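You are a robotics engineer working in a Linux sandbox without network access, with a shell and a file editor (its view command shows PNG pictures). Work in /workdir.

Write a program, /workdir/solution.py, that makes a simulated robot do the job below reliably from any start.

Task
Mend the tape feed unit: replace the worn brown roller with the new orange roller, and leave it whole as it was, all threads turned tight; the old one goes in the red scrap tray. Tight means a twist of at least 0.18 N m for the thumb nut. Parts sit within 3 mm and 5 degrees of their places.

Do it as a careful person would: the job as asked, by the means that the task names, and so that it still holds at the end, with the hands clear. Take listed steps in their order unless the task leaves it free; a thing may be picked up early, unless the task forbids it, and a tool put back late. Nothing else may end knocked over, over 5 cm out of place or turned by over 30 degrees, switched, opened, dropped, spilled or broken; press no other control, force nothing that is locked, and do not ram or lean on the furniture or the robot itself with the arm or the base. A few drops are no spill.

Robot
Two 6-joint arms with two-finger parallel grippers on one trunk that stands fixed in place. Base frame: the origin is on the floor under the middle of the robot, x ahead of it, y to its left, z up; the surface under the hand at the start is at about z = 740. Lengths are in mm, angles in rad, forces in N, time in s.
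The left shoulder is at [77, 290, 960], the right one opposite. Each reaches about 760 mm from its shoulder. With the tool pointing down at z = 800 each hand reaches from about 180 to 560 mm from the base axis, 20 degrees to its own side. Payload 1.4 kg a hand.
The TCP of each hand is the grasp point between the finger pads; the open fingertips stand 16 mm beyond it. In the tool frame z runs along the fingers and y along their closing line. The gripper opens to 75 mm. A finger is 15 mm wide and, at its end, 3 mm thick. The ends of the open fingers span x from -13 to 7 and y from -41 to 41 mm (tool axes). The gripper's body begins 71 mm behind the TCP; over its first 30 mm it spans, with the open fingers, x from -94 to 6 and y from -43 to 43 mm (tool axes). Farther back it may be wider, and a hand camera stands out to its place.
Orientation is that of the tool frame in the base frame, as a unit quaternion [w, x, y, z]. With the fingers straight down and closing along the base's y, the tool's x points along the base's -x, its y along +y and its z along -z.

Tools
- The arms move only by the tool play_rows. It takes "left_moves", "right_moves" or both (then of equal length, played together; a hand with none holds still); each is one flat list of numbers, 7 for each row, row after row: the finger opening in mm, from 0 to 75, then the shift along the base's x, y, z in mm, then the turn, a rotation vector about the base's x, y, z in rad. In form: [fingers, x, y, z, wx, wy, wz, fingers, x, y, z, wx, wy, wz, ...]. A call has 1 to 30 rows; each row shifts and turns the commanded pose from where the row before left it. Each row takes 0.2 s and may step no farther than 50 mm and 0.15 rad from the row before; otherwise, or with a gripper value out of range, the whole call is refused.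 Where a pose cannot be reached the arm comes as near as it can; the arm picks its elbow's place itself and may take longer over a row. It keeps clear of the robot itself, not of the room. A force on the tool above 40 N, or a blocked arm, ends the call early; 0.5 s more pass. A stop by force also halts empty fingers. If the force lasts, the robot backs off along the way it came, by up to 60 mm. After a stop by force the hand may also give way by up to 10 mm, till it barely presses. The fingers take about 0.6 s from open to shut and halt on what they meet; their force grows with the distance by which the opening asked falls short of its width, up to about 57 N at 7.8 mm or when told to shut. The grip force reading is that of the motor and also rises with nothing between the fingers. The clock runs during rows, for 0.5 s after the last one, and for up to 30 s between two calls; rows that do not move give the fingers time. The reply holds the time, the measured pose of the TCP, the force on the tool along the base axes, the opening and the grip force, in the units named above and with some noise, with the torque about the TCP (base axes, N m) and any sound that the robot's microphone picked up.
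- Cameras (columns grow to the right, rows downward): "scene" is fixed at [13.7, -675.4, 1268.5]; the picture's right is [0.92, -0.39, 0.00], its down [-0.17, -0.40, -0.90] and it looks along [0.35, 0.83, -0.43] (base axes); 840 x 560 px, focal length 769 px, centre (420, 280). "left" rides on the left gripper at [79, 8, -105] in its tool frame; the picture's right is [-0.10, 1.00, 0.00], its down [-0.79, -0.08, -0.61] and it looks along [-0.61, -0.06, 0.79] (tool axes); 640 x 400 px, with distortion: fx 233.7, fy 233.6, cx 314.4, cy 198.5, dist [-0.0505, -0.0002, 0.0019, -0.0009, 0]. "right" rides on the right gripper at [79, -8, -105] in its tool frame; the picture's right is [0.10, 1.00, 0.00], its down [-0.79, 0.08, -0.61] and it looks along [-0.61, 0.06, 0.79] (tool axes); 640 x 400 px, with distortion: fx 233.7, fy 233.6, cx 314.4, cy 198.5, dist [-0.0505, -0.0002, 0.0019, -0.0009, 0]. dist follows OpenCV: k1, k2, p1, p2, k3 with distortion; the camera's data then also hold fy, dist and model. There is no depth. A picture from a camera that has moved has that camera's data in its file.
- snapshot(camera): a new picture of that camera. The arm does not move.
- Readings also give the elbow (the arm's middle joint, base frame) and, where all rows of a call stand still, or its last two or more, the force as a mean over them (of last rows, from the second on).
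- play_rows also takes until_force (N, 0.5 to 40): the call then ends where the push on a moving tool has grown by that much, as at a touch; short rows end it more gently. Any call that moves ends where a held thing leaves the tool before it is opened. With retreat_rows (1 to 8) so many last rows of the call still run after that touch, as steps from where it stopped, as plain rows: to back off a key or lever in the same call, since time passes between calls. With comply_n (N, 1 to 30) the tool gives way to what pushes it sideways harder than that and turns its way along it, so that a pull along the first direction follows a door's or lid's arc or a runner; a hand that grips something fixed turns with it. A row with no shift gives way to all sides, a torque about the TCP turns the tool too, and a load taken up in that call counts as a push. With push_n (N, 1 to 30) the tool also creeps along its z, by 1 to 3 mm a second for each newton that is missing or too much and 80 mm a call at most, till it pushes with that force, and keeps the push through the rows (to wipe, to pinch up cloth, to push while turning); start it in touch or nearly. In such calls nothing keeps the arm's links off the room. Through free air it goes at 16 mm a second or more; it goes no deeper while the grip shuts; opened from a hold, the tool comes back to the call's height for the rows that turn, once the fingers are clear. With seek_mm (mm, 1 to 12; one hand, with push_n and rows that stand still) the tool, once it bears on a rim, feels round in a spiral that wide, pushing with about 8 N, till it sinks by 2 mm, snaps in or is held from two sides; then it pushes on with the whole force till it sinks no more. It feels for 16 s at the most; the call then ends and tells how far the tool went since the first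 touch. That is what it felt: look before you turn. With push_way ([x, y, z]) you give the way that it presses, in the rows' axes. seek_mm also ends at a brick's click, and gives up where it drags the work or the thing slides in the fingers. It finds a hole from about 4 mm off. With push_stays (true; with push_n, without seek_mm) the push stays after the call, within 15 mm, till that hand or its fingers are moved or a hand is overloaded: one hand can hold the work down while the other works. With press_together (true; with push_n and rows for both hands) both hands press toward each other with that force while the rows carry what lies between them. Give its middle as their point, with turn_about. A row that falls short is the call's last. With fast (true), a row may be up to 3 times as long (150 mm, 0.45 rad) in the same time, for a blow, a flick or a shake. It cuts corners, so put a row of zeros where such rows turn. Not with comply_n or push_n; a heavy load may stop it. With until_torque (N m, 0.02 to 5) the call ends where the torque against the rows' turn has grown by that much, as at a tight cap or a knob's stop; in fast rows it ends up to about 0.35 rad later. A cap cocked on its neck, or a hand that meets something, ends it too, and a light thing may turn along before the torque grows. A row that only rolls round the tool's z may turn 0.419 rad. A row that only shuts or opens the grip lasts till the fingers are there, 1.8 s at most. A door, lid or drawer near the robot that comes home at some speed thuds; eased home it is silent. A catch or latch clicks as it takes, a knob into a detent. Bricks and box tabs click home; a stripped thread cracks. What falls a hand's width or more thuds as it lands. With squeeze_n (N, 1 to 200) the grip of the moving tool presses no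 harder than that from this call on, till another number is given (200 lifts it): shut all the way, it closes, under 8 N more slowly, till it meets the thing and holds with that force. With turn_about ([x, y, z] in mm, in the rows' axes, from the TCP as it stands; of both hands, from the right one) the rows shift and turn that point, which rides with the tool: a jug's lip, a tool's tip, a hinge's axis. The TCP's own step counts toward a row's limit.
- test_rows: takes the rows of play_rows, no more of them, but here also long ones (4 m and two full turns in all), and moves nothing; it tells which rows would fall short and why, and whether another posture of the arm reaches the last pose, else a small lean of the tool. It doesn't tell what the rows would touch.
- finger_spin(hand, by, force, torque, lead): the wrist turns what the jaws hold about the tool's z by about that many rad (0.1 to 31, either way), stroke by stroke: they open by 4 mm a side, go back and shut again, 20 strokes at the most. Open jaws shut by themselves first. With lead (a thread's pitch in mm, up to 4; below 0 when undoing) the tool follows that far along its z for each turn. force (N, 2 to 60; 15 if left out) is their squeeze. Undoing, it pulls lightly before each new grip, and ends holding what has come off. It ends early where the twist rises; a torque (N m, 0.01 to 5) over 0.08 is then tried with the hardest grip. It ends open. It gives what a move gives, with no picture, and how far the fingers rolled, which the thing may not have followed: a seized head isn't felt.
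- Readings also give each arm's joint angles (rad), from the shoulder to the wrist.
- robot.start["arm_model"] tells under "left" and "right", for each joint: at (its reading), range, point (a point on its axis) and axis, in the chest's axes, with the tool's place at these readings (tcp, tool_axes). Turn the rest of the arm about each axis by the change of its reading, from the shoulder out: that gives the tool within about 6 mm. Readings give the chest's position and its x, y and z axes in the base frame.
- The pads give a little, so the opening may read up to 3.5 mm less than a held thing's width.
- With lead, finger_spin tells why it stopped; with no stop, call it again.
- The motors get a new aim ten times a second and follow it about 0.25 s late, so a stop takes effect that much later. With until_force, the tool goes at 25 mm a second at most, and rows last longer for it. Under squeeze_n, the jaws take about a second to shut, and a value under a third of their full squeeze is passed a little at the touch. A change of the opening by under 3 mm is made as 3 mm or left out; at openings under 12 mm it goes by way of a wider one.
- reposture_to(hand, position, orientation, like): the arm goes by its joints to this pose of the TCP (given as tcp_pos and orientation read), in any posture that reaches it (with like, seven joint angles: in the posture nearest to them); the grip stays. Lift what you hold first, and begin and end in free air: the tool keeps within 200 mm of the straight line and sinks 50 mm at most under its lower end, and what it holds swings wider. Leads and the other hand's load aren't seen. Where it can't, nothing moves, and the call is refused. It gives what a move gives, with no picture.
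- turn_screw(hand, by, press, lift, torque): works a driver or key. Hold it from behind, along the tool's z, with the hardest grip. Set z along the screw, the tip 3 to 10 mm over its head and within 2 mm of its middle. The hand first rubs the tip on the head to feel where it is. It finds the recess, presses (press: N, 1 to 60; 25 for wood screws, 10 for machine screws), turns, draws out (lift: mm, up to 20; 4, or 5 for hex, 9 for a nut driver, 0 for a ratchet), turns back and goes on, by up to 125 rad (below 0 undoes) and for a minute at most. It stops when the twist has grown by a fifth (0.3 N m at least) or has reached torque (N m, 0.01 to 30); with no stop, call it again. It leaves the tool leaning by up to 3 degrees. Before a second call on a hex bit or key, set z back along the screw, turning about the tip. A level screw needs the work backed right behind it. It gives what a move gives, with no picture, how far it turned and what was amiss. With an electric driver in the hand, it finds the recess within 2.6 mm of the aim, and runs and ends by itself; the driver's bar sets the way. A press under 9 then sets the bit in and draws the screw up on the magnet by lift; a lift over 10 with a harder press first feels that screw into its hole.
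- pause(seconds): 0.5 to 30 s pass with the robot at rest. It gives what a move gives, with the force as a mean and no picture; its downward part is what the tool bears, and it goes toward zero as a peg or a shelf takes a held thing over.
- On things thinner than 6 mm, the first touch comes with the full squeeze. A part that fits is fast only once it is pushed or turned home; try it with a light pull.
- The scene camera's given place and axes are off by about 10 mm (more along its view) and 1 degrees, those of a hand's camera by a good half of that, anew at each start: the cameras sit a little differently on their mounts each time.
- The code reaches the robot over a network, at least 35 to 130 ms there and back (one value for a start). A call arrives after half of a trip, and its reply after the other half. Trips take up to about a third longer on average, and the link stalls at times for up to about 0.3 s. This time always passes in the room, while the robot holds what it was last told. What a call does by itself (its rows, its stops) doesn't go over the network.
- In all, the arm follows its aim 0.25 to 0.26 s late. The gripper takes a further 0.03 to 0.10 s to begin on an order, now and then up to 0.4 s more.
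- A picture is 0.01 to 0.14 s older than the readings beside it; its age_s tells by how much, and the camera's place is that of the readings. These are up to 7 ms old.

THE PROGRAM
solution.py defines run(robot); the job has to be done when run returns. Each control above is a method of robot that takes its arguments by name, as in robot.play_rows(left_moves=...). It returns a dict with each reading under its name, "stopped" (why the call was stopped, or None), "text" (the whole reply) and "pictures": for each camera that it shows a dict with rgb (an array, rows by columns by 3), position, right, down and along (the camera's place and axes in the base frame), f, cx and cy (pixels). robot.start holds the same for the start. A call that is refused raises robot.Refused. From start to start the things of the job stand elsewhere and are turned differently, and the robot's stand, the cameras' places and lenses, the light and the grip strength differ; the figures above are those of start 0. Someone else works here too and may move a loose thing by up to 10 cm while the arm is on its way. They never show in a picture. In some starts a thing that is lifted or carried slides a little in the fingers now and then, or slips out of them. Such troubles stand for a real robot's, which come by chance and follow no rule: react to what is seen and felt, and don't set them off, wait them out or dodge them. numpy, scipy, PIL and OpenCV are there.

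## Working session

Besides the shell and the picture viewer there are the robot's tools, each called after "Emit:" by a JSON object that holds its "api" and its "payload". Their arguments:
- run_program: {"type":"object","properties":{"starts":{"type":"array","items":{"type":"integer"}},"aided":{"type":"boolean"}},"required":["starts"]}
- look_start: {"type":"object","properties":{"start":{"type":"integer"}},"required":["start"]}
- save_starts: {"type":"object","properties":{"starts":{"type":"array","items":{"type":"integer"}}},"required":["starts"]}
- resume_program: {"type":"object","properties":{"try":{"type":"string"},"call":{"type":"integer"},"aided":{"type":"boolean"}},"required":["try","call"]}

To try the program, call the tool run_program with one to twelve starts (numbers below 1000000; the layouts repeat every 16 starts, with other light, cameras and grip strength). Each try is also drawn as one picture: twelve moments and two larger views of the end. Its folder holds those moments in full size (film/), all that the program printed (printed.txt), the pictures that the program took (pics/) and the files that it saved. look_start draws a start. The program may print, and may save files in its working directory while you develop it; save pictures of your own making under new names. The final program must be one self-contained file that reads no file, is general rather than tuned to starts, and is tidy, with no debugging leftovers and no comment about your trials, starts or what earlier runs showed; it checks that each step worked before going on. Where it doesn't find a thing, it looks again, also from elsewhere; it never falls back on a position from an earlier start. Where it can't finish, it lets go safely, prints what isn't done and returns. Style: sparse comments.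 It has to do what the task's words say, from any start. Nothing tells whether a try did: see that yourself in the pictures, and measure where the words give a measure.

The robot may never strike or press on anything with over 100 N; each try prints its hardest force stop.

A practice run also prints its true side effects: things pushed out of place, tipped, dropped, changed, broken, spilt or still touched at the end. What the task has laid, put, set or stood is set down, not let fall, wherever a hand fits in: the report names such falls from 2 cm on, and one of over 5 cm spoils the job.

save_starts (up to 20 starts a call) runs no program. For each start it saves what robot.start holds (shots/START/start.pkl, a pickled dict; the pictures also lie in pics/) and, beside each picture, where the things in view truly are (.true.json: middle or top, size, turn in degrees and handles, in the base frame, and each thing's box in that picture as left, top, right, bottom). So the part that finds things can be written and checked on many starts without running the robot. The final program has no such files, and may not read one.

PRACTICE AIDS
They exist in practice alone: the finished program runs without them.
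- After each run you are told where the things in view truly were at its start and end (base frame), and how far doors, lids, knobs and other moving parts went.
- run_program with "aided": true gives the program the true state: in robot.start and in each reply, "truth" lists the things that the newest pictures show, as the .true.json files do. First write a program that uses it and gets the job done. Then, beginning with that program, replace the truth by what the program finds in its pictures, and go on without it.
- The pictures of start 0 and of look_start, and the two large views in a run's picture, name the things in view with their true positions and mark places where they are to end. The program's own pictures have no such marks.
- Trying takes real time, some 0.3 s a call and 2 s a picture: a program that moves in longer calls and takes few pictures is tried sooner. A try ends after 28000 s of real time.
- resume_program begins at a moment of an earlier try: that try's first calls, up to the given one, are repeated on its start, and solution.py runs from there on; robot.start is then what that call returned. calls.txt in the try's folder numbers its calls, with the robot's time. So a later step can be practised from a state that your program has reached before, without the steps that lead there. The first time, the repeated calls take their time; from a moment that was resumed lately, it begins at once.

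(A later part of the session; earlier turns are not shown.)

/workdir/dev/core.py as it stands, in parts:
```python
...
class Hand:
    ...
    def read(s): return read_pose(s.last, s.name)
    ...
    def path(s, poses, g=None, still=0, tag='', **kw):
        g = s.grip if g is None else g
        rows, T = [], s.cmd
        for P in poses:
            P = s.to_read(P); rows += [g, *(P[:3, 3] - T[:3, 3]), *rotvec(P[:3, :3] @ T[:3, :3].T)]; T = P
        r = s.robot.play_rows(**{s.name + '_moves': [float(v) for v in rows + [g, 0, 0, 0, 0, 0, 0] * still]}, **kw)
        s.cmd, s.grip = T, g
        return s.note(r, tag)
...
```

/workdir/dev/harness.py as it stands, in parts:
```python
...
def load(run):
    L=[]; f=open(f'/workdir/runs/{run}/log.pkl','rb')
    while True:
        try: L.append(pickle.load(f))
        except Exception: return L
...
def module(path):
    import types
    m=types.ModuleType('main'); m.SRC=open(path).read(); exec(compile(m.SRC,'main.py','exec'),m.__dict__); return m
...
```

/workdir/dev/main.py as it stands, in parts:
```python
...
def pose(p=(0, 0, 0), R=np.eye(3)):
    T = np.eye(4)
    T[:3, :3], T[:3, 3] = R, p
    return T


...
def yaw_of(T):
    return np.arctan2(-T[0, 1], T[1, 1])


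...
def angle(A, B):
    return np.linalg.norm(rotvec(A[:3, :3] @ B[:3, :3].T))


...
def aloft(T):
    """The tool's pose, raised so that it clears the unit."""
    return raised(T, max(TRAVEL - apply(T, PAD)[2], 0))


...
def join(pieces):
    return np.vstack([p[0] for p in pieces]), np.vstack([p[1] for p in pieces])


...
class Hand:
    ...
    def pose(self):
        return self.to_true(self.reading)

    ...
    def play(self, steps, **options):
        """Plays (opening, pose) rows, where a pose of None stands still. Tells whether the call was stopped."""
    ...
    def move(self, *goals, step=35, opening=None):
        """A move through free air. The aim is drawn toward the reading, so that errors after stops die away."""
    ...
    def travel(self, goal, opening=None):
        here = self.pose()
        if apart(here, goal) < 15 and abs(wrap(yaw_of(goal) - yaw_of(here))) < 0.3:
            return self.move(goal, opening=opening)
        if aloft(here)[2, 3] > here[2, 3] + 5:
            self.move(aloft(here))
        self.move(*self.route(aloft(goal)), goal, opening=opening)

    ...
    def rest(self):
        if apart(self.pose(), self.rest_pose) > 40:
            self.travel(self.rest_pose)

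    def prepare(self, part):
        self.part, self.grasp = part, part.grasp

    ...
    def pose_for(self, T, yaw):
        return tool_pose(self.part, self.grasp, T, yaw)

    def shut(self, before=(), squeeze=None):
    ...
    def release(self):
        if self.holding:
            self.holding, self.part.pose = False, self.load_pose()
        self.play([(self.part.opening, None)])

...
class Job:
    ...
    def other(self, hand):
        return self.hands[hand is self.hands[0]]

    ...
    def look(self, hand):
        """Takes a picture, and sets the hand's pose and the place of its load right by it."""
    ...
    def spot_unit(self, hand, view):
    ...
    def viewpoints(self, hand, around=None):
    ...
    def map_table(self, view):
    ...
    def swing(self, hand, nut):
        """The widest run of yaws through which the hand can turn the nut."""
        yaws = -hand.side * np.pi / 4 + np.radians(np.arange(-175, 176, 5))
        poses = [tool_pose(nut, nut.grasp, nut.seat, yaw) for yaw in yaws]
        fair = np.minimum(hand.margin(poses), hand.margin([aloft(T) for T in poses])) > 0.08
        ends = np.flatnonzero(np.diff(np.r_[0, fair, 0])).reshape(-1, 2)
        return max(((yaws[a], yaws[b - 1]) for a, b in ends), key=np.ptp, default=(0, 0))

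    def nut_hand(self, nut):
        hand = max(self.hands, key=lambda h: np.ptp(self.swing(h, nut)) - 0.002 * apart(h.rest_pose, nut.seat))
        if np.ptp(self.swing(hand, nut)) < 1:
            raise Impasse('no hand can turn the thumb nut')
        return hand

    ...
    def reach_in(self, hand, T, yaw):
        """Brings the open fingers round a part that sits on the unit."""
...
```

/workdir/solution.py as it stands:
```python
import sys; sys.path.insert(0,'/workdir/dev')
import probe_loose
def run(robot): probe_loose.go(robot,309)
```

```bash
cd /workdir; cp dev/main.py solution.py; cat > dev/t70.py <<'E'
import sys,glob,re,numpy as np
for d in sorted(sum([glob.glob(f'/workdir/runs/{b}_start*') for b in sys.argv[1:]],[])):
    try: L=open(d+'/details.txt').read().splitlines()
    except: continue
    cur=[];out=[]
    for l in L:
        if l.startswith('#') and 'tighten' in l and ' pad ' in l:
            m=re.search(r'#(\d+) \S+ (\w) (\S*) pad \[(.*?)\] yaw (\S+) F \[(.*?)\] tq (\S+) g (\S+)',l)
            cur.append((m[3].split('<')[0],m[2],m[4],float(m[7]),float(m[8]),float(m[5])))
            if cur[-1][0]=='release':
                fr=cur[0][3]; tw=[c[3]-fr for c in cur if c[0]=='tighten']
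                p=np.array(cur[0][2].split(),float)
                print(d[-12:],cur[0][1],p[:2].round(),'fr %.2f'%fr,' '.join('%.2f'%t for t in tw),'3rd %.2f'%sorted(tw)[-3],'g',cur[2][4],cur[-2][4]); cur=[]
E
python3 dev/t70.py 044 045 046
```

```text
044_start151 r [416. -49.] fr 0.03 0.22 0.44 0.44 0.39 0.17 0.48 0.44 0.35 3rd 0.44 g 24.6 25.0
044_start151 l [414.  78.] fr 0.07 0.37 0.37 0.25 0.20 0.41 0.15 0.26 -0.07 3rd 0.37 g 24.6 0.0
044_start155 r [375. -93.] fr 0.03 0.22 0.35 0.47 0.26 0.18 0.53 0.33 0.10 3rd 0.35 g 24.4 24.4
044_start155 l [375.  30.] fr 0.05 0.37 0.23 0.25 0.46 0.31 0.23 0.48 0.32 3rd 0.37 g 24.8 24.8
044_start158 r [468. -47.] fr 0.01 0.17 0.41 0.31 0.33 0.15 0.47 0.34 0.18 3rd 0.34 g 24.6 24.6
044_start158 l [469.  78.] fr 0.03 0.14 0.33 0.34 0.14 0.35 0.43 0.27 0.23 3rd 0.34 g 24.6 24.4
044_start160 r [363. -92.] fr 0.03 0.38 0.26 0.22 0.41 0.27 0.12 0.53 0.37 3rd 0.38 g 24.8 24.8
044_start160 l [363.  32.] fr 0.07 0.32 0.28 0.24 0.30 0.35 0.19 0.21 0.43 3rd 0.32 g 24.6 24.6
044_start161 r [462. -53.] fr 0.04 0.16 0.32 0.29 0.23 0.27 0.41 0.27 0.31 3rd 0.31 g 24.9 24.5
044_start161 l [462.  71.] fr 0.06 0.05 0.45 0.35 0.18 0.22 0.38 0.20 0.25 3rd 0.35 g 24.5 24.3
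044_start162 r [356.   6.] fr 0.05 0.39 0.28 0.19 0.31 0.33 0.20 0.30 0.40 3rd 0.33 g 24.6 24.9
044_start162 l [356. 130.] fr 0.09 0.32 0.23 0.12 0.30 0.28 0.16 0.32 0.29 3rd 0.30 g 24.6 24.9
044_start163 r [ 368. -146.] fr 0.04 0.19 0.44 0.40 0.27 0.35 0.46 0.27 0.25 3rd 0.40 g 24.4 24.4
044_start163 r [368. -24.] fr 0.03 0.38 0.39 0.37 0.20 0.53 0.51 0.32 0.37 3rd 0.39 g 24.6 24.4
044_start164 r [363. -50.] fr 0.04 0.12 0.32 0.26 0.26 0.15 0.39 0.33 0.09 3rd 0.32 g 24.7 24.7
044_start165 r [ 368. -152.] fr 0.02 0.42 0.44 0.29 0.16 0.41 0.46 0.21 0.36 3rd 0.42 g 24.5 24.5
044_start165 r [368. -29.] fr 0.07 0.15 0.24 0.37 0.34 0.10 0.30 0.36 0.18 3rd 0.34 g 24.8 24.8
044_start166 r [412. -94.] fr 0.08 0.39 0.24 0.10 0.40 0.48 0.23 0.26 0.42 3rd 0.40 g 24.9 24.7
044_start166 l [411.  32.] fr 0.05 0.28 0.50 0.39 0.27 0.28 0.57 0.18 0.37 3rd 0.39 g 24.5 23.9
044_start167 r [414. -45.] fr 0.00 0.17 0.35 0.45 0.27 0.27 0.45 0.32 0.21 3rd 0.35 g 24.8 24.4
044_start167 l [412.  80.] fr 0.04 0.45 0.37 0.22 0.29 0.55 0.32 0.19 0.44 3rd 0.44 g 24.8 24.4
044_start168 r [ 427. -146.] fr 0.08 0.32 0.32 0.37 0.14 0.38 0.32 0.26 0.36 3rd 0.36 g 24.5 24.5
044_start168 r [428. -24.] fr 0.06 0.24 0.18 0.32 0.37 0.24 0.10 0.39 0.35 3rd 0.35 g 24.8 24.8
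045_start169 r [ 369. -101.] fr 0.05 0.12 0.31 0.42 0.28 0.11 0.41 0.39 0.23 3rd 0.39 g 24.8 24.8
045_start169 l [370.  24.] fr 0.05 0.07 0.39 0.31 0.15 0.31 0.31 0.13 0.25 3rd 0.31 g 24.7 24.5
045_start170 r [ 417. -101.] fr 0.03 0.18 0.28 0.33 0.27 0.25 0.47 0.36 0.17 3rd 0.33 g 24.8 24.1
045_start170 l [417.  22.] fr 0.04 0.14 0.47 0.29 0.16 0.33 0.44 0.21 0.29 3rd 0.33 g 24.5 24.1
045_start171 r [380. -94.] fr 0.10 0.22 0.37 0.30 0.22 0.17 0.48 0.33 0.10 3rd 0.33 g 24.6 24.6
045_start171 l [379.  32.] fr 0.07 0.14 0.42 0.30 0.17 0.35 0.36 0.15 0.29 3rd 0.35 g 24.6 24.6
045_start172 r [ 466. -195.] fr 0.06 0.37 0.28 0.10 0.33 0.28 0.14 0.21 0.35 3rd 0.33 g 24.6 24.6
045_start172 r [466. -72.] fr 0.02 0.38 0.29 0.18 0.52 0.30 0.04 0.43 0.32 3rd 0.38 g 24.8 25.0
045_start173 r [ 460. -155.] fr 0.06 0.19 0.38 0.35 0.21 0.35 0.48 0.34 0.21 3rd 0.35 g 24.6 24.5
045_start173 r [460. -31.] fr 0.04 0.24 0.20 0.45 0.41 0.18 0.40 0.41 0.30 3rd 0.41 g 24.9 24.9
045_start174 r [462. -44.] fr 0.07 0.19 0.38 0.37 0.27 0.19 0.41 0.34 0.21 3rd 0.37 g 24.5 24.5
045_start174 l [463.  83.] fr 0.03 0.17 0.41 0.40 0.26 0.35 0.42 0.30 0.37 3rd 0.40 g 24.5 24.5
045_start175 r [377.  -3.] fr 0.01 0.34 0.43 0.37 0.20 0.43 0.49 0.33 0.21 3rd 0.43 g 24.5 24.5
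045_start175 l [374. 122.] fr 0.02 0.27 0.26 0.48 0.42 0.28 0.31 0.44 0.28 3rd 0.42 g 24.8 24.8
045_start176 r [363. -93.] fr 0.04 0.34 0.38 0.25 0.31 0.36 0.19 0.30 0.49 3rd 0.36 g 24.6 24.9
045_start176 l [362.  32.] fr 0.05 0.31 0.29 0.20 0.31 0.35 0.19 0.32 0.36 3rd 0.32 g 24.6 24.9
045_start177 r [463. -54.] fr 0.03 0.22 0.32 0.30 0.18 0.25 0.32 0.20 0.23 3rd 0.30 g 24.6 24.5
045_start177 l [462.  72.] fr 0.03 0.34 0.17 0.31 0.37 0.29 0.18 0.44 0.32 3rd 0.34 g 25.0 25.0
045_start178 r [358.   5.] fr 0.04 0.30 0.13 0.20 0.32 0.37 0.15 0.26 0.33 3rd 0.32 g 25.2 24.8
045_start178 l [354. 128.] fr 0.06 0.30 0.30 0.20 0.07 0.36 0.31 0.14 0.39 3rd 0.31 g 24.8 24.5
045_start179 r [ 369. -148.] fr 0.05 0.33 0.32 0.33 0.12 0.37 0.40 0.26 0.29 3rd 0.33 g 24.5 24.5
045_start179 r [371. -24.] fr 0.04 0.40 0.45 0.41 0.29 0.45 0.51 0.34 -0.03 3rd 0.45 g 24.5 0.0
045_start180 r [365. -52.] fr 0.07 0.03 0.37 0.30 0.19 0.20 0.43 0.23 0.21 3rd 0.30 g 24.6 24.5
045_start180 l [364.  73.] fr 0.03 0.29 0.24 0.07 0.40 0.30 0.17 0.28 0.37 3rd 0.30 g 24.8 24.8
046_start181 r [ 366. -153.] fr 0.06 0.25 0.32 0.30 0.19 0.42 0.44 0.20 0.28 3rd 0.32 g 24.6 24.6
046_start181 r [365. -27.] fr 0.04 0.34 0.31 0.16 0.24 0.41 0.29 0.15 0.55 3rd 0.34 g 24.6 24.6
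046_start183 r [414. -42.] fr 0.05 0.41 0.32 0.22 0.21 0.46 0.34 0.19 0.31 3rd 0.34 g 24.5 24.3
046_start183 l [414.  82.] fr 0.05 0.28 0.32 0.13 0.35 0.41 0.35 0.19 0.41 3rd 0.35 g 24.9 24.5
046_start184 r [ 425. -149.] fr 0.06 0.06 0.22 0.27 0.28 0.35 0.41 0.26 0.11 3rd 0.28 g 24.6 24.5
046_start184 r [426. -24.] fr 0.06 0.29 0.13 0.33 0.46 0.41 0.22 0.25 0.49 3rd 0.41 g 25.1 24.6
046_start185 r [ 368. -101.] fr 0.03 0.41 0.29 0.12 0.49 0.31 0.27 0.38 0.41 3rd 0.41 g 24.8 24.8
046_start185 l [368.  25.] fr 0.06 0.35 0.29 0.18 0.14 0.38 0.28 0.13 0.39 3rd 0.35 g 24.5 24.5
046_start186 r [ 416. -100.] fr 0.06 0.12 0.42 0.54 0.43 0.21 0.42 0.49 0.35 3rd 0.43 g 24.8 24.1
046_start186 l [417.  24.] fr 0.04 0.37 0.25 0.26 0.45 0.18 0.23 -0.03 0.03 3rd 0.26 g 24.8 0.0
046_start187 r [377. -92.] fr 0.04 0.45 0.47 0.33 0.13 0.52 0.37 0.25 0.38 3rd 0.45 g 24.4 24.3
046_start187 l [377.  32.] fr 0.04 0.38 0.47 0.25 0.42 0.48 0.29 0.26 0.45 3rd 0.45 g 24.8 24.8
046_start188 r [ 468. -197.] fr 0.02 0.23 0.12 0.32 0.42 0.37 0.17 0.32 0.39 3rd 0.37 g 24.8 24.8
046_start188 r [471. -70.] fr 0.05 0.22 0.09 0.27 0.32 0.25 0.08 0.43 0.23 3rd 0.27 g 24.8 24.8
046_start189 r [ 461. -154.] fr 0.07 0.21 0.09 0.33 0.38 0.16 0.20 0.44 0.14 3rd 0.33 g 24.8 24.8
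046_start189 r [461. -29.] fr 0.06 0.28 0.36 0.36 0.07 0.48 0.37 0.19 0.29 3rd 0.36 g 24.5 24.5
046_start190 r [474. -52.] fr 0.01 0.40 0.40 0.29 0.35 0.48 0.32 0.32 0.50 3rd 0.40 g 24.6 24.6
046_start190 l [474.  73.] fr 0.04 0.20 0.40 0.48 0.28 0.30 0.41 0.23 0.24 3rd 0.40 g 24.6 24.6
046_start191 r [378.  -4.] fr 0.09 0.15 0.26 0.30 0.19 0.09 0.38 0.27 0.19 3rd 0.27 g 24.4 24.1
046_start191 l [376. 123.] fr 0.05 0.36 0.33 0.21 0.22 0.48 0.23 0.31 0.46 3rd 0.36 g 24.4 24.6
046_start192 r [363. -95.] fr 0.06 0.37 0.24 0.23 0.28 0.27 0.14 0.54 0.35 3rd 0.35 g 24.8 25.2
046_start192 l [362.  31.] fr 0.05 0.17 0.30 0.28 0.18 0.28 0.32 0.17 0.32 3rd 0.30 g 24.8 24.4
```

```bash
cd /workdir; tail -75 runs/047_start309/calls.txt | awk '{printf "%s:%s%s ", $1,$2,($4=="snapshot"?"S":"")}'; echo; ls runs/047_start309/pics | tail -12; grep -n "run_down\|tighten\|lift\|screw_on" runs/045_start179/details.txt | tail -45 | cut -c1-230
```

```text
309:502.9 310:504.1 311:505.6 312:506.8 313:508.1 314:509.3 315:510.6 316:511.8 317:512.9 318:513.8 319:517.7 320:517.9S 321:519.8 322:519.9S 323:521.8 324:523.1 325:524.8 326:526.6 327:528.1 328:528.2S 329:530.4 330:530.5S 331:532.0 332:532.1S 333:533.6 334:533.8S 335:534.7 336:535.5 337:536.4 338:537.2 339:538.1 340:540.6 341:542.8 342:543.8 343:544.7 344:551.1 345:551.3S 346:552.1 347:552.3S 348:553.6 349:555.8 350:559.0 351:563.4 352:565.8 353:570.5 354:573.4 355:577.8 356:580.2 357:584.6 358:587.8 359:592.2 360:595.4 361:599.9 362:602.3 363:606.7 364:609.5 365:613.7 366:616.8 367:620.9 368:623.4 369:625.2 370:625.3S 371:626.9 372:628.6 373:629.9 374:631.2 375:632.5 376:633.7 377:634.9 378:636.2 379:637.4 380:638.7 381:639.7 382:640.7 383:643.7 
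375_right.json
375_right.png
377_right.json
377_right.png
379_right.json
379_right.png
390_right.json
390_right.png
392_right.json
392_right.png
418_right.json
418_right.png
315:#283 458.8 r sink<screw_on pad [369.2 -23.4 831.8] yaw 150 F [-0.1 -0.6  3.1] tq 0.04 g 24.8  
316:#284 459.6 r sink<screw_on pad [369.  -23.1 831.3] yaw 150 F [4.7 3.3 7.5] tq 0.02 g 24.8  
317:#285 460.4 r sink<screw_on pad [368.7 -23.1 830.5] yaw 150 F [ 3.5  2.6 11.1] tq 0.01 g 24.8  
318:#286 461.3 r sink<screw_on pad [368.9 -23.4 831. ] yaw 150 F [-4.9 -4.2  4.5] tq 0.07 g 24.8  
319:#287 463.7 r screw_on pad [372.9 -27.  829.2] yaw -65 F [-3.7 -4.   8.8] tq 0.05 g 24.8  
321:#289 467.0 r release<screw_on pad [372.6 -27.5 832. ] yaw -65 F [ 4.4  3.7 -0.7] tq 0.03 g 39.8  
322:#290 467.8 r move<screw_on pad [371.4 -29.6 856. ] yaw -65 F [ 1.   0.9 -2.7] tq 0.01 g 39.8  
325:#293 look look_at_unit<reach_in<run_down unit 0.99(0.98)/0.69 sighted True shift [ 6.9 -1.5 -1. ] [-0.9  0.3  0. ]
327:#295 look look_at_unit<reach_in<run_down unit 0.94(0.93)/0.70 sighted True shift [ 5.9 -0.4 -0.4] [-1.   0.4  0.1]
329:     lift 5.68 nut 0.90(0.88)/1.00 err [0.  0.5 0.7] tilt 0/0
330:#297 478.9 r shut<run_down pad [370.6 -23.9 837.3] yaw 150 F [-4.5 -2.3  1.2] tq -0.03 g 24.5  
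331:#298 481.8 r run_down<screw_on pad [371.4 -24.1 836.4] yaw -65 F [-0.1 -0.8  0.3] tq 0.07 g 24.5  
332:#299 485.4 r shut<run_down pad [370.1 -23.3 835.6] yaw 150 F [-4.5 -3.3 -0.8] tq 0.01 g 24.5  
333:#300 487.9 r run_down<screw_on pad [371.2 -23.6 834.7] yaw -64 F [-0.1 -0.3 -0.2] tq 0.06 g 24.5  
334:#301 491.9 r shut<run_down pad [370.4 -23.2 835. ] yaw 150 F [1.4 1.9 1.9] tq 0.01 g 24.8  
335:#302 494.7 r run_down<screw_on pad [371.2 -24.2 834.2] yaw -64 F [1.3 1.3 3. ] tq 0.08 g 24.5  
336:#303 498.9 r shut<run_down pad [370.2 -23.1 833.5] yaw 150 F [-0.4  0.5  1.9] tq 0.02 g 25.0  
337:#304 502.1 r run_down<screw_on pad [371.1 -23.8 832.9] yaw -64 F [-1.8 -1.9 -0.4] tq 0.09 g 24.8  
338:#305 505.8 r shut<run_down pad [370.6 -23.4 833.7] yaw 150 F [-0.1 -1.1  1. ] tq -0.08 g 25.0  
339:#306 508.6 r run_down<screw_on pad [371.4 -23.9 832.9] yaw -64 F [-0.5 -0.4  1.5] tq 0.1 g 25.0  
340:#307 512.2 r shut<run_down pad [370.3 -23.6 832.8] yaw 150 F [-4.2 -4.1  0.6] tq -0.01 g 25.0  
341:#308 514.6 r run_down<screw_on pad [371.7 -24.2 832.3] yaw -64 F [2.  3.3 1.1] tq 0.08 g 25.0  
342:#309 518.8 r shut<run_down pad [371.1 -24.1 831.2] yaw 150 F [3.9 3.8 3.6] tq 0.02 g 24.8  
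343:#310 521.2 r run_down<screw_on pad [371.1 -23.7 830.5] yaw -64 F [-4.9 -4.5 -0.7] tq 0.08 g 24.8  
344:#311 525.2 r shut<run_down pad [370.7 -23.6 831.2] yaw 150 F [-3.5 -3.4 -0.2] tq 0.03 g 24.5  
345:#312 527.6 r run_down<screw_on pad [370.9 -23.6 830.6] yaw -64 F [-3.6 -2.6 -0.6] tq 0.08 g 24.5  
346:#313 531.7 r shut<run_down pad [370.4 -23.8 830.4] yaw 151 F [-3.  -1.5  1.5] tq 0.04 g 24.5  
347:#314 534.5 r run_down<screw_on pad [371.3 -24.4 829.8] yaw -64 F [-5.3 -5.3  0.4] tq 0.05 g 24.5  
348:#315 538.3 r shut<run_down pad [371.4 -23.9 830.3] yaw 150 F [-0.5  0.1  1.8] tq 0.0 g 24.8  
349:#316 539.6 r run_down<screw_on pad [371.9 -25.3 830.5] yaw 104 F [-4.3 -3.1 -1. ] tq -0.26 g 24.5 stopped in row 3 (right hand): the torque grew by the amount asked; the commanded pose is now the measured one 
350:#317 541.5 r run_down<screw_on pad [369.9 -23.6 831.8] yaw 151 F [-3.9 -2.4 -0.8] tq -0.01 g 39.5  
351:#318 look look_at_unit<run_down<screw_on unit 0.91(0.91)/0.77 sighted True shift [ 7.2 -1.8 -1.2] [-1.1  0.4  0. ]
352:     lift 0.31 nut 0.93(0.90)/1.00 err [0.  0.5 0.3] tilt 0/0
353:#319 543.0 r move<tighten pad [370.6 -24.4 829.2] yaw 134 F [ 5.2  2.3 -0.6] tq 0.04 g 39.5  
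354:#320 544.2 r shut<tighten pad [371.  -23.  829.2] yaw 134 F [-0.9 -2.  -0.2] tq 0.0 g 24.5  
355:#321 545.4 r tighten<screw_on pad [371.3 -22.9 829.4] yaw 126 F [4.9 2.8 0.5] tq 0.44 g 24.5  
356:#322 546.6 r tighten<screw_on pad [371.3 -22.1 829.5] yaw 117 F [6.3 4.2 0. ] tq 0.49 g 24.8  
357:#323 547.8 r tighten<screw_on pad [371.7 -20.6 829.9] yaw 106 F [ 6.7  4.8 -0.4] tq 0.45 g 25.0  
358:#324 549.1 r tighten<screw_on pad [372.7 -18.7 830.1] yaw 96 F [5.3 4.6 0.6] tq 0.33 g 24.2  
359:#325 550.3 r tighten<screw_on pad [373.5 -17.9 830.2] yaw 88 F [ 5.7  5.  -0.2] tq 0.49 g 24.5  
360:#326 551.5 r tighten<screw_on pad [374.8 -16.8 830.4] yaw 78 F [ 6.4  3.2 -0.5] tq 0.55 g 24.5  
361:#327 552.9 r tighten<screw_on pad [377.  -15.7 830.3] yaw 67 F [-2.3 -2.2  0.2] tq 0.38 g 23.8  
362:#328 554.6 r tighten<screw_on pad [385.6  -6.6 834.8] yaw 56 F [ 3.1  2.6 -0.7] tq 0.01 g 0.0 stopped in row 3 (right hand): the held thing left the tool; the commanded pose is now the measured one 
363:#329 556.2 r release<tighten pad [385.4  -6.5 834.6] yaw 56 F [-0.1 -0.2 -0.5] tq 0.02 g 40.0  
364:#330 557.0 r move<screw_on pad [383.6  -8.8 862.6] yaw 56 F [-1.5 -0.6 -2.7] tq -0.05 g 40.0  
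```

```bash
cd /workdir; python3 - <<'E'
import sys; sys.path.insert(0,'dev')
import harness
L=harness.load('045_start179')
for t in L[0][2]['truth']: 
    if 'nut' in t['name']: print(t)
print([k for k in L[-1][2].keys()])
print(L[321][2]['text'][:1500])
E
cat > dev/probe_twist.py <<'E'
"""Dev only: torque against the nut's true angle."""
import pickle, numpy as np, harness
def setup(robot,start):
    m=harness.module('/workdir/dev/main.py')
    old=pickle.load(open(f'/workdir/shots/{start}/start.pkl','rb'))
    class R:
        Refused=robot.Refused
        def __getattr__(s,n):
            def f(**k):
                s.last=getattr(robot,n)(**k)
                x=[(k,v) for k,v in s.last.items() if 'sound' in k or 'heard' in k or 'micro' in k]
                if x: print('SOUND',x)
                return s.last
            return f
    r=R(); st=dict(old); st.update(robot.pause(seconds=0.5))
    st['arm_model']=old['arm_model']
    st['pictures']={n:robot.snapshot(camera=n)['pictures'][n] for n in('left','right')}
    r.start=st
    job=m.Job(r)
    for hand in job.hands[::-1]:
        for T in job.viewpoints(hand):
            hand.travel(T,75); view=job.look(hand)
            if view and job.spot_unit(hand,view): break
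        job.map_table(view); hand.travel(hand.rest_pose,0)
    return m,r,job
def truth(r,hand,y):
    t=[t for t in r.snapshot(camera=hand.name).get('truth',[]) if t['name']=='thumb nut' and abs(t['centre'][1]-y)<20]
    return t[0] if t else None
E
```

```text
{'name': 'thumb nut', 'centre': [367.0, -25.0, 826.0], 'size': [26.0, 26.0, 16.0], 'yaw': -90.0, 'tilt': 0, 'foot_top_z': [818.0, 834.0]}
{'name': 'thumb nut', 'centre': [367.0, -149.0, 826.0], 'size': [26.0, 26.0, 16.0], 'yaw': -90.0, 'tilt': 0, 'foot_top_z': [818.0, 834.0]}
['stopped', 'text', 'time', 'left_tcp_pos', 'left_orientation', 'left_wrist_force', 'left_wrist_torque', 'left_grip_width', 'left_gripper_force', 'left_joint angles', 'left_elbow', 'right_tcp_pos', 'right_orientation', 'right_wrist_force', 'right_wrist_torque', 'right_grip_width', 'right_gripper_force', 'right_joint angles', 'right_elbow', "right joints allow a turn about the tool's z of", 'chest position', 'chest axes', 'truth', 'pictures']
time: 545.4
left_tcp_pos: [302.7, 395.2, 981.1]
left_orientation: [-0.039, 0.046, 0.998, 0.007]
left_wrist_force: [0.0, 0.3, -0.2]
left_wrist_torque: [-0.01, -0.01, -0.02]
left_grip_width: 40.8
left_gripper_force: 0.0
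left_joint angles: [-0.286, 0.171, 0.0, 1.653, 1.388, 1.609, -0.377]
left_elbow: [122.1, 317.8, 1220.0]
right_tcp_pos: [367.2, -21.7, 840.9]
right_orientation: [-0.07, 0.885, -0.446, -0.116]
right_wrist_force: [4.9, 2.8, 0.5]
right_wrist_torque: [0.1, -0.13, 0.44]
right_grip_width: 24.5
right_gripper_force: 38.7
right_joint angles: [0.731, 0.611, 0.0, 1.562, 0.922, 1.304, -1.47]
right_elbow: [187.0, -185.1, 1176.0]
right joints allow a turn about the tool's z of: [3.665, -0.524]
chest position: [-0.1, 0.0, 960.1]
chest axes: [[1.0, 0.0, 0.0], [0.0, 1.0, 0.0], [0.0, 0.0, 1.0]]
```

```bash
cd /workdir; cat >> dev/probe_twist.py <<'E'
def sweep(m,r,job,hand,nut,y,yaw0,step,n,squeeze,label):
    job.reach_in(hand,nut.seat,yaw0-np.sign(step)*.2); hand.move(hand.pose_for(nut.seat,yaw0)); fr=hand.torque
    t=truth(r,hand,y); print(label,'squeeze',squeeze,'friction',fr,'nut',t and t['yaw'])
    hand.shut(squeeze=squeeze); out=[]
    for k in range(0,n+1):
        if k: hand.play([(0,T) for T in hand.way([hand.pose_for(nut.seat,yaw0+step*k)],5,0.06)])
        tq=hand.torque; g=r.last[hand.name+'_gripper_force']; t=truth(r,hand,y)
        out.append('%.0f/%s:%.2f'%(np.degrees(m.yaw_of(hand.pose())),t and '%.0f'%t['yaw'],tq))
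    print('  grip',g,' '.join(out)); hand.release(); t=truth(r,hand,y); print('  after',t and t['yaw'])
def go(robot,start,y):
    print([(t['centre'],t['yaw']) for t in robot.start.get('truth',[]) if t['name']=='thumb nut'])
    m,r,job=setup(robot,start)
    nut=job.nuts[1]
    hand=job.nut_hand(nut); job.other(hand).rest(); hand.prepare(nut); low,high=job.swing(hand,nut)
    sweep(m,r,job,hand,nut,y,high-.3,-.085,16,40,'tighten')
    sweep(m,r,job,hand,nut,y,low+.3,.06,18,200,'loosen')
    sweep(m,r,job,hand,nut,y,high-.3,-.085,26,200,'tighten')
    sweep(m,r,job,hand,nut,y,low+.3,.06,22,200,'loosen')
E
cat > solution.py <<'E'
import sys; sys.path.insert(0,'/workdir/dev')
import probe_twist
def run(robot): probe_twist.go(robot,309,-25)
E
```

```text
(no output)
```

Emit:
{"api": "resume_program", "payload": {"try": "047_start309", "call": 370, "aided": true}}

```text
start 309: the program ran to its end; ended at 781 s after 221 calls; force stops 0; side effects: none; picture: runs/051_start309/film.png
truly, at the start (base frame, mm): blue pinch roller middle [367.0, -103.0, 794.0], turned -90.0 degrees; orange roller middle [273.0, -149.0, 751.0], turned 33.0 degrees; bearing bridge middle [367.0, -87.0, 814.0], turned -90.0 degrees; thumb nut middle [367.0, -25.0, 826.0], turned -90.0 degrees; thumb nut middle [367.0, -149.0, 826.0], turned -90.0 degrees; worn brown roller middle [367.0, -70.0, 791.0], turned -90.0 degrees; red scrap tray inside top [417.0, 213.0, 744.0], turned -87.0 degrees; red scrap tray middle [417.0, 213.0, 757.0], turned -87.0 degrees; leaflet middle [684.0, -154.0, 873.0], turned -78.0 degrees
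truly, at the end (base frame, mm): blue pinch roller middle [367.0, -103.0, 794.0], turned -90.0 degrees; orange roller middle [367.0, -70.0, 791.0], turned 32.0 degrees; bearing bridge middle [367.0, -87.0, 814.0], turned -90.0 degrees; thumb nut middle [367.0, -25.0, 826.0], turned -83.0 degrees; thumb nut middle [367.0, -149.0, 826.0], turned -30.0 degrees; worn brown roller middle [412.0, 217.0, 755.0], turned -90.0 degrees; red scrap tray inside top [417.0, 213.0, 744.0], turned -87.0 degrees; red scrap tray middle [417.0, 213.0, 757.0], turned -87.0 degrees; leaflet middle [684.0, -154.0, 873.0], turned -78.0 degrees
[([367.0, -25.0, 826.0], -133.0), ([367.0, -149.0, 826.0], -30.0)]
tighten squeeze 40 friction 0.04 nut -133.0
  grip 30.0 133/-133:-0.04 129/-133:0.22 124/-133:0.19 120/-133:0.34 116/-136:0.47 111/-138:0.32 106/-139:0.40 101/-139:0.30 95/-139:0.25 90/-139:0.16 86/-139:0.37 82/-139:0.46 77/-140:0.39 72/-140:0.28 67/-140:0.36 61/-140:0.23 57/-140:0.21
  after -140.0
loosen squeeze 200 friction -0.07 nut -140.0
  grip 54.5 -48/-140:0.01 -47/-140:-0.51 -43/-137:-0.39 -39/-133:-0.41 -36/-130:-0.31 -32/-126:-0.29 -29/-123:-0.24 -25/-120:-0.18 -22/-116:-0.16 -18/-112:-0.09 -15/-109:-0.11 -11/-105:-0.12 -7/-102:-0.11 -4/-99:-0.09 -0/-95:-0.10 3/-92:-0.10 7/-88:-0.09 10/-85:-0.03 14/-81:-0.10
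  after -81.0
tighten squeeze 200 friction 0.07 nut -81.0
  grip 55.3 133/-81:0.04 129/-86:0.09 124/-91:0.10 119/-96:0.06 114/-100:0.09 109/-106:0.10 104/-110:0.09 100/-115:0.15 95/-120:0.16 90/-124:0.36 86/-128:0.27 82/-133:0.39 78/-137:0.49 73/-141:0.60 69/-145:0.60 64/-149:0.66 59/-150:0.72 53/-150:0.50 48/-150:0.42 44/-150:0.61 40/-152:0.80 36/-156:0.87 31/-156:0.82 25/-157:0.76 20/-157:0.61 14/-157:0.45 9/-158:0.47
  after -158.0
loosen squeeze 200 friction -0.06 nut -158.0
  grip 55.4 -48/-158:-0.03 -47/-157:-0.58 -45/-155:-0.69 -42/-152:-0.64 -38/-148:-0.56 -34/-144:-0.58 -30/-141:-0.44 -26/-137:-0.46 -22/-133:-0.36 -19/-129:-0.38 -15/-126:-0.29 -11/-122:-0.15 -8/-118:-0.12 -4/-115:-0.17 -1/-112:-0.10 3/-108:-0.12 6/-104:-0.06 10/-100:-0.08 14/-97:-0.13 17/-93:-0.04 20/-90:-0.09 24/-86:-0.04 27/-83:-0.10
  after -83.0
```

```bash
cd /workdir; cat >> dev/probe_twist.py <<'E'
def back(robot,start,ys):
    m,r,job=setup(robot,start)
    for nut,y in zip(job.nuts[::-1],ys):
        hand=job.nut_hand(nut); job.other(hand).rest(); hand.prepare(nut); low,high=job.swing(hand,nut)
        sweep(m,r,job,hand,nut,y,low+.24,.03,24,200,'loosen %d'%y); hand.move(m.aloft(hand.pose()))
E
cat > solution.py <<'E'
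import sys; sys.path.insert(0,'/workdir/dev')
import probe_twist
def run(robot): probe_twist.back(robot,309,(-25,-149))
E
```

```text
(no output)
```

Emit:
{"api": "resume_program", "payload": {"try": "047_start309", "call": 383, "aided": true}}

```text
start 309: the program ran to its end; ended at 725 s after 129 calls; force stops 0; side effects: none; picture: runs/052_start309/film.png
truly, at the start (base frame, mm): blue pinch roller middle [367.0, -103.0, 794.0], turned -90.0 degrees; orange roller middle [273.0, -149.0, 751.0], turned 33.0 degrees; bearing bridge middle [367.0, -87.0, 814.0], turned -90.0 degrees; thumb nut middle [367.0, -25.0, 826.0], turned -90.0 degrees; thumb nut middle [367.0, -149.0, 826.0], turned -90.0 degrees; worn brown roller middle [367.0, -70.0, 791.0], turned -90.0 degrees; red scrap tray inside top [417.0, 213.0, 744.0], turned -87.0 degrees; red scrap tray middle [417.0, 213.0, 757.0], turned -87.0 degrees; leaflet middle [684.0, -154.0, 873.0], turned -78.0 degrees
truly, at the end (base frame, mm): blue pinch roller middle [367.0, -103.0, 794.0], turned -90.0 degrees; orange roller middle [367.0, -70.0, 791.0], turned 32.0 degrees; bearing bridge middle [367.0, -87.0, 814.0], turned -90.0 degrees; thumb nut middle [367.0, -25.0, 826.0], turned -95.0 degrees; thumb nut middle [367.0, -149.0, 826.0], turned 11.0 degrees; worn brown roller middle [412.0, 217.0, 755.0], turned -90.0 degrees; red scrap tray inside top [417.0, 213.0, 744.0], turned -87.0 degrees; red scrap tray middle [417.0, 213.0, 757.0], turned -87.0 degrees; leaflet middle [684.0, -154.0, 873.0], turned -78.0 degrees
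loosen -25 squeeze 200 friction -0.08 nut -137.0
  grip 54.6 -52/-137:-0.02 -51/-136:-0.25 -50/-135:-0.33 -48/-133:-0.33 -46/-132:-0.30 -44/-130:-0.27 -43/-128:-0.25 -41/-126:-0.25 -39/-124:-0.20 -37/-122:-0.15 -35/-120:-0.11 -33/-119:-0.16 -32/-117:-0.17 -30/-115:-0.16 -28/-113:-0.05 -27/-112:-0.12 -24/-110:-0.16 -23/-108:-0.17 -21/-106:-0.12 -19/-104:-0.07 -18/-103:-0.14 -16/-101:-0.10 -14/-99:-0.07 -12/-97:-0.12 -10/-95:-0.09
  after -95.0
loosen -149 squeeze 200 friction -0.01 nut -30.0
  grip 54.8 -66/-30:-0.07 -66/-30:-0.31 -65/-29:-0.40 -63/-27:-0.35 -62/-26:-0.36 -60/-23:-0.29 -58/-22:-0.29 -56/-20:-0.18 -54/-18:-0.20 -52/-16:-0.21 -50/-14:-0.18 -49/-13:-0.18 -47/-11:-0.17 -44/-8:-0.11 -43/-7:-0.10 -41/-5:-0.08 -39/-3:-0.10 -38/-2:-0.08 -36/0:-0.09 -35/2:-0.12 -33/3:-0.08 -31/5:-0.12 -29/8:-0.15 -27/9:-0.11 -26/10:-0.06
  after 11.0
```

```bash
cd /workdir; cp dev/main.py solution.py; md5sum solution.py runs/047_start300/solution.py
```

```text
7bec1900396fb13fdcb6e87c0a67b53a  solution.py
7bec1900396fb13fdcb6e87c0a67b53a  runs/047_start300/solution.py
```

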